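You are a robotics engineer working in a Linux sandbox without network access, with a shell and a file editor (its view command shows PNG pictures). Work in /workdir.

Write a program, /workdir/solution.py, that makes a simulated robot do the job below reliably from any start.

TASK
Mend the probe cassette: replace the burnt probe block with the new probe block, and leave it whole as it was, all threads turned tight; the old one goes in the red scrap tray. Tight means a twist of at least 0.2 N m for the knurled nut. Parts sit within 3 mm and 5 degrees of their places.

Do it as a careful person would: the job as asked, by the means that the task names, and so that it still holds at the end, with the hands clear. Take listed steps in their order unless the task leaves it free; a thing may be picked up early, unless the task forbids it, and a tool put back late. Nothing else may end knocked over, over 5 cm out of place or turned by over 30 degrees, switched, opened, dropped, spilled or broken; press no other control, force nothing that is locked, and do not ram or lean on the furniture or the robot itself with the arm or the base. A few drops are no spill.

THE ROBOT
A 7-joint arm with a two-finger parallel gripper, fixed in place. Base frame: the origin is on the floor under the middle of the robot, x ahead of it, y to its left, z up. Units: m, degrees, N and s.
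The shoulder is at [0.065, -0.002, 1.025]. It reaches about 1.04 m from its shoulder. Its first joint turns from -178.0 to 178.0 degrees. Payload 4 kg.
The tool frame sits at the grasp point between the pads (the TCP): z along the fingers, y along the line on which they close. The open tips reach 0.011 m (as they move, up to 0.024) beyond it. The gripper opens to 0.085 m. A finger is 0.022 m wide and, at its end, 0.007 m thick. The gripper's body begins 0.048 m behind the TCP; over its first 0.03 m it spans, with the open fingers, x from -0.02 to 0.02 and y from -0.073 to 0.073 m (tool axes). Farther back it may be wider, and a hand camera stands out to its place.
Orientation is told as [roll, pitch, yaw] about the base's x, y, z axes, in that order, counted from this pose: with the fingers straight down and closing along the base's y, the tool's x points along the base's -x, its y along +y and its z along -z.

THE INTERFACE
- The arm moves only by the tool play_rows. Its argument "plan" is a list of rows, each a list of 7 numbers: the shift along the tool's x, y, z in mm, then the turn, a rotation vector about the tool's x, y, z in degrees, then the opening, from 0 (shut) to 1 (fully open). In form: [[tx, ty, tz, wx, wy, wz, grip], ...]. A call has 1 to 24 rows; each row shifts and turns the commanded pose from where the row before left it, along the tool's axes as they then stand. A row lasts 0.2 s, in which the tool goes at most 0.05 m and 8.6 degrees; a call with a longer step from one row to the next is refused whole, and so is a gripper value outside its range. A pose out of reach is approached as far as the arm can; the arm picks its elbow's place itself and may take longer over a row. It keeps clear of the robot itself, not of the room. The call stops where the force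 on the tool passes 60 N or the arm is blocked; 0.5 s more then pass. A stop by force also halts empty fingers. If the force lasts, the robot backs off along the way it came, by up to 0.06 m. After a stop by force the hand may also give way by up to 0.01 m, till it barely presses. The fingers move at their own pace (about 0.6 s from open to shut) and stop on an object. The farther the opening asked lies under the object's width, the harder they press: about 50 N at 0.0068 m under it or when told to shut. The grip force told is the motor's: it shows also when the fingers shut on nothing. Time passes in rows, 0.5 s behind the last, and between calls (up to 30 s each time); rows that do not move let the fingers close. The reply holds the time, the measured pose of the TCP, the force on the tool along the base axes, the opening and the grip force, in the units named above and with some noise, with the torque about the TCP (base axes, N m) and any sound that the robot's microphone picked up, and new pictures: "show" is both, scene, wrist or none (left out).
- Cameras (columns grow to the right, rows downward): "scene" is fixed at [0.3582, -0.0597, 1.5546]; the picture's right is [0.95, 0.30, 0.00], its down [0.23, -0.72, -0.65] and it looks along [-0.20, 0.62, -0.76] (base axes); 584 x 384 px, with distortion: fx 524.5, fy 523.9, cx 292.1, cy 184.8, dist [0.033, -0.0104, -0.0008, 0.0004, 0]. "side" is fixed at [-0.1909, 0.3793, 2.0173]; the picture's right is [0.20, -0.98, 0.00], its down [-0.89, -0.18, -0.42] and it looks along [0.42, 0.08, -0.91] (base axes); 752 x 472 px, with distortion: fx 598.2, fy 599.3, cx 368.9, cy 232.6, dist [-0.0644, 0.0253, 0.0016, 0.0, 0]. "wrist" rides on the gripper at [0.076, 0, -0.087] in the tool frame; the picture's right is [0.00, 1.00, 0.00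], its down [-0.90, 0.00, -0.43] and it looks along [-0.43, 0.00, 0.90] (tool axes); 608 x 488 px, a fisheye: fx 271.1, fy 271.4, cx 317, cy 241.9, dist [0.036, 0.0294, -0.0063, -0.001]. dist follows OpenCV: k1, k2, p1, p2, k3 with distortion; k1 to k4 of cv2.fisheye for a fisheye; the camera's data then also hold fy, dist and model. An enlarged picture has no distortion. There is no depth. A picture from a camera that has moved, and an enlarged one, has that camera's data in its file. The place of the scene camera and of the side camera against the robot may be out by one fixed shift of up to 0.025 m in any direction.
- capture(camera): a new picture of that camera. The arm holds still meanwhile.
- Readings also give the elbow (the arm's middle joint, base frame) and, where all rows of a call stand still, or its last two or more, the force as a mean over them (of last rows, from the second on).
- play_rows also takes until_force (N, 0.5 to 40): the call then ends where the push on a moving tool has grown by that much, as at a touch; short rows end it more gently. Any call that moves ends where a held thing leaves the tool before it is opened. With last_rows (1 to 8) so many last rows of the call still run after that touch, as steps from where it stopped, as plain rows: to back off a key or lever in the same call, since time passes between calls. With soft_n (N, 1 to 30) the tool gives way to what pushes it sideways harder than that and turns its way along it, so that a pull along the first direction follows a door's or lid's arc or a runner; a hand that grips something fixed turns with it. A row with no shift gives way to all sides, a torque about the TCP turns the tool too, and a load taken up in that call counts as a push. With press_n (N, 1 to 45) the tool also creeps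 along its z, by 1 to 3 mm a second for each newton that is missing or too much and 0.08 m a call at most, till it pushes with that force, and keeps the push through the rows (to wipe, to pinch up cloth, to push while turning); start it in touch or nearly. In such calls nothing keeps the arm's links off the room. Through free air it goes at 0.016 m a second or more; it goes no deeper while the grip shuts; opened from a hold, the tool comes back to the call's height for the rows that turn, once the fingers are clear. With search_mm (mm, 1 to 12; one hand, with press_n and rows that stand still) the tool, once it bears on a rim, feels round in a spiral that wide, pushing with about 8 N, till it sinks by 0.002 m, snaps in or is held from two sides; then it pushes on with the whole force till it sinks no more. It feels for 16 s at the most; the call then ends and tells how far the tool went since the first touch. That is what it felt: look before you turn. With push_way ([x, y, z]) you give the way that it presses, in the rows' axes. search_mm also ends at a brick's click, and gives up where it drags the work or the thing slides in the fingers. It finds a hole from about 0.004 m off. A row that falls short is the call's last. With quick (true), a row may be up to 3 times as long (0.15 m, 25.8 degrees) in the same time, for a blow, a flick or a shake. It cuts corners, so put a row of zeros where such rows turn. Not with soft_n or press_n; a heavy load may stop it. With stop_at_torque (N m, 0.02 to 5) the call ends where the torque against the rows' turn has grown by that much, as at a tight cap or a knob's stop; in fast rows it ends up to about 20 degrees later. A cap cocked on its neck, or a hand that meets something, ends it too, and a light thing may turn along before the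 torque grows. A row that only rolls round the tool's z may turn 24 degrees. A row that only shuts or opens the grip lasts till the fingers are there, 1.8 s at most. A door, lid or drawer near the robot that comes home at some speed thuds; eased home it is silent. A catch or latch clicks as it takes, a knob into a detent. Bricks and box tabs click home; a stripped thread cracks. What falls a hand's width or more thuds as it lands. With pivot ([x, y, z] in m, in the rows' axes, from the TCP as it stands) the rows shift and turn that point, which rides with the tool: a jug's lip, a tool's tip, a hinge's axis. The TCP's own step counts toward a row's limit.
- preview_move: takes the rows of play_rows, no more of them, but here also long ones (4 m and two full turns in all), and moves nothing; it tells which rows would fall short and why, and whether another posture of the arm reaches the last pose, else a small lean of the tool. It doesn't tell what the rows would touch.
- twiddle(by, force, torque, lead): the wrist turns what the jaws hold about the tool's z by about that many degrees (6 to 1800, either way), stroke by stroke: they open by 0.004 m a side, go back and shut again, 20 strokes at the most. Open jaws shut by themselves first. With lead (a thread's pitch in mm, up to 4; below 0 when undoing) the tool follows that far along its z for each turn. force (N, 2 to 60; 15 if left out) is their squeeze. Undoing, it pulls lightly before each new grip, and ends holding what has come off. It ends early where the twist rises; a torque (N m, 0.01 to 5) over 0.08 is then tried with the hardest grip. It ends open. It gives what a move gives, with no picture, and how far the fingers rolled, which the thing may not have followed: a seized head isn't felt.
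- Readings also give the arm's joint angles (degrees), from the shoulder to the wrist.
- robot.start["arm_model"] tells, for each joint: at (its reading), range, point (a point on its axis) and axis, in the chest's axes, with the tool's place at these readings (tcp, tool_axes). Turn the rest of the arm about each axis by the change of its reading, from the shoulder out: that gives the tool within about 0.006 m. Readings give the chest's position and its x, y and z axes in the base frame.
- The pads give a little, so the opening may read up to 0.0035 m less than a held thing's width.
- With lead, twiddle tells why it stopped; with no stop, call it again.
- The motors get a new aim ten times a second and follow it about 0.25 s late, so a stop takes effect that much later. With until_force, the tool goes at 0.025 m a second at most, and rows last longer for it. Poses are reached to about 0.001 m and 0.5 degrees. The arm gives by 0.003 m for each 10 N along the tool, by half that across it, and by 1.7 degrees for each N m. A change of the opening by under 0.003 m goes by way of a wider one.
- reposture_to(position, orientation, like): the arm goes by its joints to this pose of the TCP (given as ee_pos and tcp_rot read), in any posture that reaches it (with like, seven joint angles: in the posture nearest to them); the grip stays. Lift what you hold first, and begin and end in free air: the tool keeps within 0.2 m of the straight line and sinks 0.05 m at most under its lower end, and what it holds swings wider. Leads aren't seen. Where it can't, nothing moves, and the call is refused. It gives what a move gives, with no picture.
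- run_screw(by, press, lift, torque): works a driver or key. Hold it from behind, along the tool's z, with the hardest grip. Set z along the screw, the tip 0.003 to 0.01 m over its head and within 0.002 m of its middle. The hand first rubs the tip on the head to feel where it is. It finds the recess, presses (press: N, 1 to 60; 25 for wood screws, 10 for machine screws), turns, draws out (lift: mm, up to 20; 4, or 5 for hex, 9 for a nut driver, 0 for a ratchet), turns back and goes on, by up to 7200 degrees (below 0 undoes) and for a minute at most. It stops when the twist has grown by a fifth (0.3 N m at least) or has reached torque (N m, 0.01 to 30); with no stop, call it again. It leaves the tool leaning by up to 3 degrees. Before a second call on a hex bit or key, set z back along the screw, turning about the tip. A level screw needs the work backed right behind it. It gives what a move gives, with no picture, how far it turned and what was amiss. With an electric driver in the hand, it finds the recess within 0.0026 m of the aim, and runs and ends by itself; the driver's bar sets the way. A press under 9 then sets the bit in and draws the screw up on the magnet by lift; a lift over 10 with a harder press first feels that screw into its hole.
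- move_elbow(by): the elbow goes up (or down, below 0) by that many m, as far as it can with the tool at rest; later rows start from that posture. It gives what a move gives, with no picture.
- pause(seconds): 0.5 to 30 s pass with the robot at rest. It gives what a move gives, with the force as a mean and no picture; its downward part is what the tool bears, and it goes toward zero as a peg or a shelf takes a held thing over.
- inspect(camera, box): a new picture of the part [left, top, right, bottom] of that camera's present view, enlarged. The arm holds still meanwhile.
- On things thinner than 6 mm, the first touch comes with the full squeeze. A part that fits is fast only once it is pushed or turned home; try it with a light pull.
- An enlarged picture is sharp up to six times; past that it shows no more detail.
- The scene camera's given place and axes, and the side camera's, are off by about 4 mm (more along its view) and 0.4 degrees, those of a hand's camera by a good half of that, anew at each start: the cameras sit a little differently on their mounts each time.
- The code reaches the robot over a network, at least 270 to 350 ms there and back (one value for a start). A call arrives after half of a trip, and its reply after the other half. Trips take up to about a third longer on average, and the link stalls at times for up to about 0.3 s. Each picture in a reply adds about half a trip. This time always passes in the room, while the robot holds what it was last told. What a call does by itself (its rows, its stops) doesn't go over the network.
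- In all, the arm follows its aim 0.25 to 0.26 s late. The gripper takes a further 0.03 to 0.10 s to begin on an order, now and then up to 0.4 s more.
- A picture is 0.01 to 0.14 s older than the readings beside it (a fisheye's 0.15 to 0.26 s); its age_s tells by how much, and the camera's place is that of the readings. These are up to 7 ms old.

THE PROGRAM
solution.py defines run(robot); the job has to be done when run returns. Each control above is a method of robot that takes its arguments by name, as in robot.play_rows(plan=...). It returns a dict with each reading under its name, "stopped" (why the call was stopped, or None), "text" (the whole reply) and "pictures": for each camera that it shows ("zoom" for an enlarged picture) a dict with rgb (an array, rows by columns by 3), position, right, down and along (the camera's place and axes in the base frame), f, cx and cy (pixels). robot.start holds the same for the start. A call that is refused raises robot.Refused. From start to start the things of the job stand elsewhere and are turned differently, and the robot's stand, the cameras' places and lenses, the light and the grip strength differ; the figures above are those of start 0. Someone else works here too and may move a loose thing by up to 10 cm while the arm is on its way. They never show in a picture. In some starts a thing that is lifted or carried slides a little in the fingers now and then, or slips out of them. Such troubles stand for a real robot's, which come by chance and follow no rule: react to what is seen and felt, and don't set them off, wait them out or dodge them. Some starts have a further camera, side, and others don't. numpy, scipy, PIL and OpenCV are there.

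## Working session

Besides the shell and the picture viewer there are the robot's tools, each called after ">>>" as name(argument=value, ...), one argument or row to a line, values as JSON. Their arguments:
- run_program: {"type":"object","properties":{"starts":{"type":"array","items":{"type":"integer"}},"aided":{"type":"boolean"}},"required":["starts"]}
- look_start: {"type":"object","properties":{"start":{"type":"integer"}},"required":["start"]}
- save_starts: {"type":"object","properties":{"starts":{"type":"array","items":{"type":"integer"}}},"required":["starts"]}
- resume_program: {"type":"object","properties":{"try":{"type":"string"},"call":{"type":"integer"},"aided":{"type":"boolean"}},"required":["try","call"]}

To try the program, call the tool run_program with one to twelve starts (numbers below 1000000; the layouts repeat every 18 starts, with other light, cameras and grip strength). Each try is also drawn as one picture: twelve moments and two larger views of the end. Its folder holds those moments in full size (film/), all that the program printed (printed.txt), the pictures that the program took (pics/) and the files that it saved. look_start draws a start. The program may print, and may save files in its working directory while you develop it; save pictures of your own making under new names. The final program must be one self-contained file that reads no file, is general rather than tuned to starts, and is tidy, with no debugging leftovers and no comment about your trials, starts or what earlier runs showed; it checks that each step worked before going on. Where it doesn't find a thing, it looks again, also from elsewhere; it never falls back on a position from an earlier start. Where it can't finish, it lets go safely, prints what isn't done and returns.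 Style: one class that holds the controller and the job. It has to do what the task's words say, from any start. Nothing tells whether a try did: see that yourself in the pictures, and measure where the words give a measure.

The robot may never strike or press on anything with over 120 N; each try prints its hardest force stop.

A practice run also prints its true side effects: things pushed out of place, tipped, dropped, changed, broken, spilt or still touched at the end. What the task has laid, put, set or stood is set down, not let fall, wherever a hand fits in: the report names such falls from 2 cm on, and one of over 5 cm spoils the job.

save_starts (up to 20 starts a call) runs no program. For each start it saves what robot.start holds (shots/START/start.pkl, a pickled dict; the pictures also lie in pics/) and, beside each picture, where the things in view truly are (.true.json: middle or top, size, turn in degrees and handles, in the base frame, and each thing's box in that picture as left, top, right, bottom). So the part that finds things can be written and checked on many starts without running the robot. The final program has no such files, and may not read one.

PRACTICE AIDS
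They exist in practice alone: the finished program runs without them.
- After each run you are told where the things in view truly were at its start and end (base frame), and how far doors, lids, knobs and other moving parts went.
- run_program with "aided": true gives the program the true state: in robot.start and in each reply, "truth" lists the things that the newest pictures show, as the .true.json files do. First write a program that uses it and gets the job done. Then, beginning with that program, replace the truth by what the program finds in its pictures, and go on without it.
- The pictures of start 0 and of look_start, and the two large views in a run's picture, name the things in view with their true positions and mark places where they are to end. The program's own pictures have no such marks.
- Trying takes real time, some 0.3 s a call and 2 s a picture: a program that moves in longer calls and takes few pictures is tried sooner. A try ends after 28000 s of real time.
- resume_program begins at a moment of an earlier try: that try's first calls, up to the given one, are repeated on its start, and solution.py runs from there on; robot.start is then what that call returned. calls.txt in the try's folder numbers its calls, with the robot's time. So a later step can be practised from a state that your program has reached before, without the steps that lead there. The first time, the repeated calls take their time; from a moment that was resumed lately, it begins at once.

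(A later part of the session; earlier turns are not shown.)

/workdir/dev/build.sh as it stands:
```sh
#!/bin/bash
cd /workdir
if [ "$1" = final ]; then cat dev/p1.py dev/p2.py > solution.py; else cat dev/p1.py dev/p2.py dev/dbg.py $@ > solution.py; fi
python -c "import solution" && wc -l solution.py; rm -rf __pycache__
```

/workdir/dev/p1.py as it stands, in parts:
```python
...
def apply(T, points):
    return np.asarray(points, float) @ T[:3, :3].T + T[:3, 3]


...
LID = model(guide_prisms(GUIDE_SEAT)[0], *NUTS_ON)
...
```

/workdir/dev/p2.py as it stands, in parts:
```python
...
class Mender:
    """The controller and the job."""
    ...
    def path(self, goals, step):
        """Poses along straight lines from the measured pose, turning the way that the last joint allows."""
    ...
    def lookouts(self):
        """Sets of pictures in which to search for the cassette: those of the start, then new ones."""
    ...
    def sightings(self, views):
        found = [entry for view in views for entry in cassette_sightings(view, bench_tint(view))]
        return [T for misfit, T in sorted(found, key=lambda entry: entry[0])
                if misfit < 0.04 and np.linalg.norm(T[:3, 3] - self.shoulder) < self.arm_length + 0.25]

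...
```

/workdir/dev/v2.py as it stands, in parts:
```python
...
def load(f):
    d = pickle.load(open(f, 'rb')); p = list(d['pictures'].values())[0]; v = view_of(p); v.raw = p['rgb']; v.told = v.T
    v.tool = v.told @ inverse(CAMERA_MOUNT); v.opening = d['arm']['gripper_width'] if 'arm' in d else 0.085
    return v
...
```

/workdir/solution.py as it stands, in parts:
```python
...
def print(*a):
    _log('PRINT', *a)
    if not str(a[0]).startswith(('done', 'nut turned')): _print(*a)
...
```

```bash
cd /workdir; cp dev/p1.py dev/p1_v21.py; cp dev/p2.py dev/p2_v21.py; dev/build.sh final; cp solution.py /tmp/sol.py; cat > /tmp/t_sight.py <<'E'
import sys; sys.path.insert(0,'/tmp')
import pickle, json, glob, numpy as np, time
from multiprocessing import Pool
from sol import *
def one(n):
    s=pickle.load(open(f'/workdir/shots/{n}/start.pkl','rb'))
    m=Mender(Record(start=s))
    truth=None
    for f in glob.glob(f'/workdir/shots/{n}/pics/*.true.json'):
        d=json.load(open(f)); d=d if isinstance(d,list) else d.get('things',d)
        for t in d:
            if t['name']=='guide plate': truth=np.array(t.get('centre',t.get('middle')))
    t0=time.time()
    found=m.sightings(next(m.lookouts()))
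    errs=[round(float(np.linalg.norm(apply(T,LID.centre)-truth)*1000)) if truth is not None else -1 for T in found[:4]]
    return n,list(s['pictures']),errs,round(time.time()-t0,1)
with Pool(4) as p:
    for r in p.imap(one,range(300,360)): print(*r)
E
python /tmp/t_sight.py
```

```text
1577 solution.py
300 ['scene', 'wrist', 'side'] [24, 38, 6] 0.2
301 ['scene', 'wrist', 'side'] [23, 14] 0.1
302 ['scene', 'wrist', 'side'] [25, 28, 7] 0.1
303 ['scene', 'wrist', 'side'] [4, 35, 16] 0.2
304 ['scene', 'wrist', 'side'] [28, 21] 0.1
305 ['scene', 'wrist', 'side'] [5, 22, 37] 0.1
306 ['scene', 'wrist', 'side'] [29, 29, 12] 0.1
307 ['scene', 'wrist', 'side'] [26, 10, 30] 0.1
308 ['scene', 'wrist', 'side'] [13, 33, 39] 0.1
309 ['scene', 'wrist', 'side'] [30, 3, 16] 0.1
310 ['scene', 'wrist', 'side'] [4, 36, 45] 0.1
311 ['scene', 'wrist', 'side'] [28, 29, 171] 0.1
312 ['scene', 'wrist', 'side'] [4, 38, 23] 0.1
313 ['scene', 'wrist', 'side'] [26, 18, 8] 0.1
314 ['scene', 'wrist', 'side'] [30, 10, 50] 0.1
315 ['scene', 'wrist', 'side'] [30, 38, 22] 0.1
316 ['scene', 'wrist', 'side'] [35, 9, 16] 0.1
317 ['scene', 'wrist', 'side'] [19, 7, 16] 0.1
318 ['scene', 'wrist', 'side'] [20, 7, 18] 0.1
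319 ['scene', 'wrist', 'side'] [7, 35, 90] 0.1
320 ['scene', 'wrist', 'side'] [36, 23, 310] 0.1
321 ['scene', 'wrist', 'side'] [30, 20, 41] 0.1
322 ['scene', 'wrist', 'side'] [40, 21, 25] 0.1
323 ['scene', 'wrist', 'side'] [4, 18, 42] 0.1
324 ['scene', 'wrist', 'side'] [30, 36, 281] 0.1
325 ['scene', 'wrist', 'side'] [27, 14, 278] 0.1
326 ['scene', 'wrist', 'side'] [6, 29, 22] 0.1
327 ['scene', 'wrist', 'side'] [4, 25, 22] 0.1
328 ['scene', 'wrist', 'side'] [33, 60, 244] 0.1
329 ['scene', 'wrist', 'side'] [33, 23, 9] 0.1
330 ['scene', 'wrist', 'side'] [14, 26, 5] 0.1
331 ['scene', 'wrist', 'side'] [8, 22, 25] 0.1
332 ['scene', 'wrist', 'side'] [54, 34] 0.1
333 ['scene', 'wrist', 'side'] [5, 25, 27] 0.1
334 ['scene', 'wrist', 'side'] [21, 10, 18] 0.1
335 ['scene', 'wrist', 'side'] [40, 23, 8] 0.1
336 ['scene', 'wrist', 'side'] [26, 16] 0.1
337 ['scene', 'wrist', 'side'] [30, 8, 18] 0.1
338 ['scene', 'wrist', 'side'] [36, 20] 0.1
339 ['scene', 'wrist', 'side'] [21, 8, 33] 0.1
340 ['scene', 'wrist', 'side'] [6, 36, 22] 0.1
341 ['scene', 'wrist', 'side'] [38, 25, 10] 0.1
342 ['scene', 'wrist', 'side'] [25, 23, 294] 0.1
343 ['scene', 'wrist', 'side'] [8, 34, 40] 0.1
344 ['scene', 'wrist', 'side'] [38, 33] 0.1
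345 ['scene', 'wrist', 'side'] [21, 20, 14] 0.1
346 ['scene', 'wrist', 'side'] [31, 4, 26] 0.1
347 ['scene', 'wrist', 'side'] [19, 7, 21] 0.1
348 ['scene', 'wrist', 'side'] [25, 7, 29] 0.1
349 ['scene', 'wrist', 'side'] [8, 22, 33] 0.1
350 ['scene', 'wrist', 'side'] [27, 16, 26] 0.1
351 ['scene', 'wrist', 'side'] [31, 4, 16] 0.1
352 ['scene', 'wrist', 'side'] [38, 10, 29] 0.1
353 ['scene', 'wrist', 'side'] [27, 24, 15] 0.1
354 ['scene', 'wrist', 'side'] [26, 54, 52] 0.1
355 ['scene', 'wrist', 'side'] [5, 31, 23] 0.1
356 ['scene', 'wrist', 'side'] [5, 33, 22] 0.1
357 ['scene', 'wrist', 'side'] [10, 36, 17] 0.1
358 ['scene', 'wrist', 'side'] [30, 16, 185] 0.1
359 ['scene', 'wrist', 'side'] [20, 33, 227] 0.1
```

```bash
cd /workdir; sed -i "s/    m=Mender(Record(start=s))/    s['pictures'].pop('side',None); m=Mender(Record(start=s))/" /tmp/t_sight.py; python /tmp/t_sight.py | awk '{printf "%s | ", $0} NR%3==0{print ""}' | sed "s/\['scene', 'wrist'\]//g"; sed -n 140,512p dev/p1.py
```

```text
300  [24, 6] 0.1 | 301  [14] 0.1 | 302  [28, 7] 0.1 | 
303  [4, 16] 0.1 | 304  [21] 0.1 | 305  [5, 22] 0.1 | 
306  [29, 12] 0.1 | 307  [10, 30] 0.0 | 308  [13, 39] 0.0 | 
309  [3, 16] 0.1 | 310  [4, 36] 0.1 | 311  [28, 171] 0.1 | 
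312  [4, 23] 0.0 | 313  [18, 8] 0.1 | 314  [10, 50] 0.1 | 
315  [38, 22] 0.1 | 316  [9, 16] 0.1 | 317  [7, 16] 0.0 | 
318  [7, 18] 0.0 | 319  [7, 90] 0.0 | 320  [23, 310] 0.1 | 
321  [20, 41] 0.1 | 322  [21, 25] 0.1 | 323  [4, 18] 0.1 | 
324  [36, 281] 0.1 | 325  [14, 278] 0.1 | 326  [6, 22] 0.1 | 
327  [4, 22] 0.1 | 328  [60, 244] 0.1 | 329  [23, 9] 0.1 | 
330  [14, 5] 0.1 | 331  [8, 25] 0.1 | 332  [34] 0.1 | 
333  [5, 27] 0.1 | 334  [10, 18] 0.0 | 335  [23, 8] 0.1 | 
336  [16] 0.0 | 337  [8, 18] 0.1 | 338  [20] 0.1 | 
339  [8, 33] 0.1 | 340  [6, 22] 0.0 | 341  [25, 10] 0.1 | 
342  [23, 294] 0.0 | 343  [8, 34] 0.1 | 344  [33] 0.0 | 
345  [20, 14] 0.1 | 346  [4, 26] 0.1 | 347  [7, 21] 0.0 | 
348  [7, 29] 0.0 | 349  [8, 22] 0.1 | 350  [16, 26] 0.0 | 
351  [4, 16] 0.1 | 352  [10, 29] 0.1 | 353  [24, 15] 0.0 | 
354  [54, 52] 0.1 | 355  [5, 23] 0.1 | 356  [5, 22] 0.1 | 
357  [10, 17] 0.1 | 358  [16, 185] 0.0 | 359  [33, 227] 0.0 | 
    for a, b in np.concatenate([p.lines for p in prisms]):
        length = np.linalg.norm(b - a)
        count = max(1, int(length / spacing))
        points.append(a + np.outer((np.arange(count) + 0.5) / count, b - a))
        tangents.append(np.tile((b - a) / length, (count, 1)))
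    return np.vstack(points), np.vstack(tangents)


def model(*prisms, spacing=1.5):
    """A rigid body made of prisms."""
    corners = np.vstack([p.corners for p in prisms])
    centre = (corners.min(0) + corners.max(0)) / 2
    points, tangents = along_edges([p for p in prisms if p.sharp], spacing * MM)
    return Record(prisms=prisms, points=points, tangents=tangents, corners=corners, centre=centre,
                  radius=np.linalg.norm(corners - centre, axis=1).max(),
                  frame=np.vstack([corners, along_edges(prisms, 5 * MM)[0]]))


def span(planes, starts, ways):
    """The stretch of each segment (as shares of it) that lies inside a convex body."""
    normals, offsets = planes
    rate = normals @ ways.T
    rate[np.abs(rate) < 1e-12] = 1e-12
    share = (offsets[:, None] - normals @ starts.T) / rate
    return (np.where(rate < 0, share, 0).max(0).clip(0, 1),
            np.where(rate > 0, share, 1).min(0).clip(0, 1))


def hidden(points, eye, body):
    """Which points the body hides from the eye, all in the body's frame."""
    ways = eye - points
    length = np.linalg.norm(ways, axis=1)
    out = np.zeros(len(points), bool)
    for part in body.prisms:
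        enter, leave = span(part.planes, points, ways)
        through = leave - enter
        for hole in part.holes if through.max(initial=0) > 0 else ():
            a, b = span(hole, points, ways)
            through = through - (np.minimum(b, leave) - np.maximum(a, enter)).clip(0)
        out |= through * length > 0.2 * MM
    return out


def gap_to(points, body):
    """About how far the nearest of the points lies outside the body; below zero inside."""
    gap = np.inf
    for part in body.prisms:
        outside = (part.planes[0] @ points.T - part.planes[1][:, None]).max(0)
        for normals, offsets in part.holes:
            outside = np.maximum(outside, (offsets[:, None] - normals @ points.T).min(0))
        gap = min(gap, outside.min())
    return gap


def gap_between(a, A, b, B):
    relative = inverse(B) @ A
    return min(gap_to(apply(relative, a.frame), b), gap_to(apply(inverse(relative), b.frame), a))


def heights(body, T):
    return apply(T, body.corners)[:, 2]


def outline_of(points, margin):
    """The outline in mm of these points as seen from above, grown by margin."""
    grown = (points[:, None, :2] + polygon(2 * margin, 8)).reshape(-1, 2) / MM
    return cv2.convexHull(grown.astype(np.float32))


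def shadows(bodies, margin):
    """The outline of each prism of these posed bodies, and the heights of its foot and its top."""
    for body, T in bodies:
        for part in body.prisms:
            corners = apply(T, part.corners)
            yield outline_of(corners, margin), corners[:, 2].min(), corners[:, 2].max()


# The cassette's frame lies on the bench under its middle, x along its length.
STUDS, POCKETS = (-74, 74), (-36, 0, 36)
BLOCK_SEAT, RETAINER_SEAT, GUIDE_SEAT, NUT_SEAT = 14, 38, 46, 50
POCKET_RIM, THREAD_START, STUD_TIP, PITCH = 21, 56, 64, 1.0
TRAY_FLOOR, TRAY_RIM, TRAY_INSIDE = 4, 25, 108


def plate_prism(width, low, high, window):
    holes = [rectangle(*window, x) for x in POCKETS] + [polygon(8, 12, x) for x in STUDS]
    return prism(rectangle(176, width), low, high, holes)


def guide_prisms(z=0):
    rails = [prism(rectangle(90, 4.5, 0, y), z + 4, z + 14) for y in (-23.75, 23.75)]
    return [plate_prism(52, z, z + 4, (8.6, 21))] + rails


def nut_prisms(x=0, z=0):
    bore = [polygon(6.7, 12, x)]
    return [prism(polygon(26, 12, x), z + 7, z + 18, bore), prism(polygon(14, 12, x), z, z + 7, bore)]


SLAB = prism(rectangle(197, 79), 0, BLOCK_SEAT)
BASE = model(SLAB, prism(rectangle(237, 30), 0, 2, sharp=False), prism(rectangle(202, 30), 0, 12, sharp=False),
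             *[prism(polygon(8, 8, x), 0, 6, sharp=False) for x in (-110, 110)],
             *[prism(rectangle(29, 41, x), BLOCK_SEAT, POCKET_RIM, [rectangle(21.6, 33.4, x)])
               for x in POCKETS],
             *[prism(polygon(13, 12, x), BLOCK_SEAT, RETAINER_SEAT) for x in STUDS],
             *[prism(polygon(6, 8, x), RETAINER_SEAT, STUD_TIP, sharp=False) for x in STUDS])
BLOCK = model(prism(rectangle(20, 32), 0, 24), prism(rectangle(12, 24), 24, 30),
              prism(rectangle(9, 21), 30, 32), prism(rectangle(5, 17), 32, 43, sharp=False), spacing=0.8)
RETAINER = model(plate_prism(44, 0, 8, (14, 26)))
GUIDE = model(*guide_prisms())
NUT = model(*nut_prisms(), spacing=0.6)
TRAY = model(prism(cut_square(120, 5), 0, TRAY_RIM - 0.5, [cut_square(112.6, 3)]),
             prism(rectangle(113, 113), 0, TRAY_FLOOR, sharp=False), spacing=3)
NUTS_ON = [p for x in STUDS for p in nut_prisms(x, NUT_SEAT)]
LID = model(guide_prisms(GUIDE_SEAT)[0], *NUTS_ON)
WHOLE = model(SLAB, plate_prism(44, RETAINER_SEAT, GUIDE_SEAT, (14, 26)), *guide_prisms(GUIDE_SEAT),
              *NUTS_ON)

# The hand, in the tool's frame.
STROKE = 0.085
WRIST = model(prism(polygon(84, 8), -150, -78), prism(polygon(100, 8), -310, -150),
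              prism(rectangle(70, 64, 70), -140, -70))


def tip_reach(opening):
    """How far the finger tips stand beyond the TCP."""
    return float(np.interp(opening, [0.025, 0.038, 0.051, 0.068, 0.085],
                           [0.0239, 0.0227, 0.0208, 0.0167, 0.011]))


@functools.lru_cache(maxsize=None)
def fingers_at(half, tip):
    def both(length, inner, outer, low, high):
        return [prism(rectangle(length, outer - inner, 0, side * (inner + outer) / 2), low, high)
                for side in (-1, 1)]

    knuckle = max(62, half + 31)
    return model(*both(22, half, half + 7.5, tip - 38, tip), *both(16, half, half + 15, tip - 38, tip - 9),
                 *both(28, half, half + 27, tip - 55, tip - 31), *both(40, min(half, 14), knuckle, -78, tip - 55),
                 prism(rectangle(40, 60), -78, -48), spacing=4)


def fingers(opening):
    return fingers_at(round(opening / MM) / 2, round(tip_reach(opening) / MM, 1))


# ---------------------------------------------------------------- pictures

WIDE, NARROW = (6, 4, 2.5, 1.5, 1, 1), (3, 2, 1.5, 1)


def view_of(picture):
    """A picture with its camera's pose and lens."""
    T = np.eye(4)
    axes = np.stack([picture["right"], picture["down"], picture["along"]], 1)
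    T[:3, :3] = Rotation.from_matrix(axes).as_matrix()
    T[:3, 3] = picture["position"]
    f, dist = picture["f"], picture.get("dist")
    K = np.array([[f, 0, picture["cx"]], [0, picture.get("fy", f), picture["cy"]], [0, 0, 1]])
    return Record(rgb=cv2.GaussianBlur(np.asarray(picture["rgb"], np.float32), (0, 0), 0.7), T=T, K=K,
                  dist=None if dist is None else np.array(dist, float),
                  fisheye=picture.get("model") == "fisheye")


def project(view, points):
    """The pixels that show these points of the base frame."""
    x, y, z = apply(inverse(view.T), points).reshape(-1, 3).T
    k = view.dist
    if view.fisheye:
        r = np.hypot(x, y) + 1e-12
        t = np.arctan2(r, z)
        scale = t * np.polyval([k[3], k[2], k[1], k[0], 1], t * t) / r
    else:
        scale = 1 / np.maximum(z, MM)
        if k is not None:
            scale *= np.polyval([k[4], k[1], k[0], 1], np.minimum((x * x + y * y) * scale ** 2, 1))
    return np.stack([x * scale, y * scale], 1) * np.diag(view.K)[:2] + view.K[:2, 2]


def on_level(view, pixels, height):
    """Where the rays of these pixels meet a level plane."""
    undistort = cv2.fisheye.undistortPoints if view.fisheye else cv2.undistortPoints
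    plane = undistort(np.asarray(pixels, float).reshape(-1, 1, 2), view.K, view.dist).reshape(-1, 2)
    ways = np.c_[plane, np.ones(len(plane))] @ view.T[:3, :3].T
    return view.T[:3, 3] + ways * ((height - view.T[2, 3]) / np.minimum(ways[:, 2:], -1e-3))


def sight_line(view, point):
    """The shift toward the camera that raises this point by one."""
    way = view.T[:3, 3] - point
    return way / way[2]


def in_picture(view, pixels, margin=0):
    size = np.array(view.rgb.shape[1::-1])
    return np.all((pixels >= margin) & (pixels <= size - 1 - margin), -1)


def sample(image, pixels):
    pixels = pixels.astype(np.float32)
    return cv2.remap(image.astype(np.float32), pixels[..., 0], pixels[..., 1], cv2.INTER_LINEAR,
                     borderMode=cv2.BORDER_REPLICATE)


def cover(view, bodies):
    """The pixels behind which these posed bodies stand."""
    mask = np.zeros(view.rgb.shape[:2], np.uint8)
    for body, T in bodies:
        for part in body.prisms:
            pixels = project(view, apply(T, np.vstack([part.corners, part.lines.mean(1)])))
            cv2.fillConvexPoly(mask, cv2.convexHull(pixels.clip(-5000, 5000).astype(np.int32)), 1)
    return mask > 0


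def tints(view):
    """Each pixel's redness and warmth (red over green, and over blue, as logarithms)."""
    logs = np.log(view.rgb + 6)
    return np.dstack([logs[..., 0] - logs[..., 1], logs[..., 0] - logs[..., 2]])


def bench_tint(view):
    """The tint of the blue bench top, which stands for the camera's colour cast."""
    lit = tints(view)[view.rgb[..., 1] > 50]
    return np.median(lit[lit[:, 1] <= np.percentile(lit[:, 1], 12)], 0)


def colours(view, cast):
    """Masks of the colours that tell the things apart."""
    redness, warmth = np.moveaxis(tints(view) - cast, 2, 0)
    green = view.rgb[..., 1]
    blue = (np.abs(warmth) < 0.17) & (np.abs(redness) < 0.14) & (green > 45)
    light = green / np.percentile(green[blue] if blue.mean() > 0.1 else green, 70)
    return {"bench": blue & (light > 0.5), "dark": (light < 0.55) & (warmth < 0.55) & (redness < 0.4),
            "pale": (warmth > 0.2) & (warmth < 0.7) & (light > 0.35), "red": redness > 0.7,
            "warm": (redness > 0.15) & (redness < 0.7) & (warmth > 0.6)}


def blobs(mask, least):
    outlines = cv2.findContours(mask.astype(np.uint8), cv2.RETR_EXTERNAL, cv2.CHAIN_APPROX_SIMPLE)[0]
    return [outline.reshape(-1, 2) for outline in outlines if cv2.contourArea(outline) >= least]


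def depth_in(mask):
    """How far each pixel lies inside the mask."""
    return cv2.distanceTransform(np.uint8(mask), cv2.DIST_L2, 5)


def enclosed(mask, radius):
    """The mask with all holes and notches filled into which a disc of this radius does not fit."""
    return depth_in(depth_in(~mask) <= radius) > radius


def cassette_sightings(view, cast):
    """Poses of the cassette that explain a brown patch's outline, each with its misfit."""
    eye, ways, found = view.T[:3, 3], polygon(2, 24), []
    mask = cv2.morphologyEx(np.uint8(colours(view, cast)["warm"]), cv2.MORPH_CLOSE, np.ones((3, 3)))
    for outline in blobs(mask, 200):
        ground = on_level(view, outline, eye[2] - 1) - eye
        middle, size, angle = cv2.minAreaRect(ground[:, :2].astype(np.float32))
        if not 2 < max(size) / (min(size) + 1e-6) < 5:
            continue
        place = eye + np.array([*middle, -1]) * 2 * LID.radius / max(size) - LID.centre
        extent = (outline @ ways.T).max(0) + 0.5
        fit = least_squares(
            lambda x: (project(view, apply(flat(x[:3], x[3]), LID.corners)) @ ways.T).max(0) - extent,
            [*place, angle + 90 * (size[1] > size[0])], x_scale=[0.01, 0.01, 0.01, 1], max_nfev=30)
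        misfit = np.sqrt(np.mean(fit.fun ** 2)) / np.ptp(outline, axis=0).max()
        found.append((misfit, flat(fit.x[:3], fit.x[3])))
    return found


def visible_edges(view, body, T, others, stride=1):
    """The body's edge points that are in sight, their pixels, and the directions across the edges."""
    points, tangents = body.points[::stride], body.tangents[::stride]
    at = project(view, apply(T, points))
    along = project(view, apply(T, points + tangents * 0.2 * MM)) - at
    length = np.linalg.norm(along, axis=1)
    keep = in_picture(view, at, 3) & (length > 0.25 * np.median(length))
    for other, place in [(body, T), *others]:
        back = inverse(place)
        keep[keep] = ~hidden(apply(back @ T, points[keep]), apply(back, view.T[:3, 3]), other)
    return points[keep], at[keep], along[keep, ::-1] / length[keep, None] * [1, -1]


def slide_to_edges(view, body, guesses, others, reach, cell=6):
    """Slides each guessed pose sideways, by up to reach, to where its edges suit the picture best.
    Returns the poses, best first."""
    small = cv2.resize(view.rgb, None, fx=1 / cell, fy=1 / cell, interpolation=cv2.INTER_AREA)
    slope = cv2.Sobel(small, -1, 1, 0) / 4 + 1j * cv2.Sobel(small, -1, 0, 1) / 4
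    grain = (slope ** 2).sum(2) / (np.linalg.norm(small, axis=2) + 40) ** 2
    grain /= np.abs(grain) + 0.07 ** 2
    distance = np.linalg.norm(apply(guesses[0], body.centre) - view.T[:3, 3])
    steps = int(reach / distance * view.K[0, 0] / cell) + 1
    side = 2 * steps + 1
    grain = np.pad(grain.astype(np.complex64), steps + 1)
    windows = np.lib.stride_tricks.sliding_window_view(grain, (side, side))
    ranked = []
    for T in guesses:
        _, at, across = visible_edges(view, body, T, others, stride=3)
        if len(at) < 10:
            continue
        column, row = ((at + 0.5) / cell + 1).astype(int).T
        phase = ((across[:, 0] - 1j * across[:, 1]) ** 2).astype(np.complex64)
        score = np.tensordot(phase, windows[row, column], 1).real / (len(at) + 20)
        shift = (np.array(np.unravel_index(score.argmax(), score.shape))[::-1] - steps) * cell
        centre = apply(T, body.centre)
        there = on_level(view, project(view, centre) + shift, centre[2])[0]
        ranked.append((score.max(), pose(there - centre) @ T))
    return [T for _, T in sorted(ranked, key=lambda entry: -entry[0])]


def edge_peaks(view, at, across, reach):
    """Offsets along each line across an edge, and the picture's contrast where it peaks there."""
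    steps = np.arange(-reach - 1, reach + 1.01, 0.5)
    line = at[:, None] + across[:, None] * steps[:, None]
    colour = sum(sample(view.rgb, line + across[:, None, ::-1] * [s, -s]) for s in (-1.5, 0, 1.5)) / 3
    contrast = np.linalg.norm(colour[:, 4:] - colour[:, :-4], axis=2)
    contrast /= np.linalg.norm(colour[:, 2:-2], axis=2) + 40
    left, middle, right = contrast[:, :-2], contrast[:, 1:-1], contrast[:, 2:]
    peak = (middle >= left) & (middle > right)
    between = 0.25 * (right - left) / np.maximum(2 * middle - left - right, 1e-6)
    return steps[3:-3] + between * peak, middle * peak


def fit_edges(view, body, T, others, spread, axes=np.eye(4), widths=WIDE):
    """Moves the body till its edges lie on the picture's. spread tells how far it may shift (mm)
    and turn (degrees) in the given axes. Gives the pose (at), the share of its visible edges that
    the picture bears out (support), and a merit, which also grows with their length."""
    spread = np.array(spread, float) * [MM, MM, MM, 1, 1, 1]
    frame = axes.copy()
    frame[:3, 3] = apply(T, body.centre)
    start = inverse(frame) @ T

    def posed(x):
        return frame @ pose(x[:3] * spread[:3], x[3:] * spread[3:]) @ start

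    x, support = np.zeros(6), 0.0
    for width in widths:
        points, at, across = visible_edges(view, body, posed(x), others)
        if len(points) < 20:
            return Record(at=T, support=0.0, merit=0.0)
        slope = np.stack([np.sum((project(view, apply(posed(x + step), points)) - at) * across, 1)
                          for step in np.eye(6) / 100], 1) * 100
        where, contrast = edge_peaks(view, at, across, int(2.5 * width + 2))
        strength = contrast ** 2 / (contrast ** 2 + 0.06 ** 2)
        move = np.zeros(6)
        for _ in range(8):
            pull = strength * np.exp(-0.5 * ((where - (slope @ move)[:, None]) / width) ** 2)
            total = pull.sum(1)
            aim = (pull * where).sum(1) / (total + 1e-9)
            weight = total / (total + 0.3) / (4 * width ** 2)
            move = np.linalg.solve(slope.T @ (slope * weight[:, None]) + np.eye(6),
                                   slope.T @ (weight * aim) - x)
        x = x + move
        near = np.abs(where - (slope @ move)[:, None]) < 1.6
        support = float(np.mean((near & (contrast > 0.03)).any(1)))
    return Record(at=posed(x), support=support, merit=(support - 0.5) * len(points) ** 0.5)


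def colour_share(view, mask, body, T, others):
    """The share of the body's visible outline that is filled by the mask."""
    nearer = [(b, B) for b, B in others if heights(b, B).min() > heights(body, T).min() + MM]
    area = cover(view, [(body, T)]) & ~cover(view, nearer)
    return float(mask[area].mean()) if area.any() else 0.0


def crown_light(view, T):
    """How bright a probe block's top is against its shoulder. A burnt block's top is black."""
    crown = list(itertools.product((-3.5, 0, 3.5), (-9, -6, -2, 2, 6, 9), [32]))
    shoulder = [(x, y, 24) for x in (-8, 0, 8) for y in (-14, -7, 0, 7, 14) if abs(x) == 8 or abs(y) == 14]
    light = [np.median(sample(view.rgb.max(2), project(view, apply(T, np.array(points) * MM))[None]))
             for points in (crown, shoulder)]
    return light[0] / (light[1] + 1)
```

```bash
cd /workdir; grep -c "development only\|TEST OVER" solution.py; awk 'length>120' solution.py | wc -l; python -m pyflakes solution.py 2>&1 | head; md5sum solution.py
```

```text
0
0
python3.13: No module named pyflakes
c94a00882c16613bd017d537f4db2cea  solution.py
```

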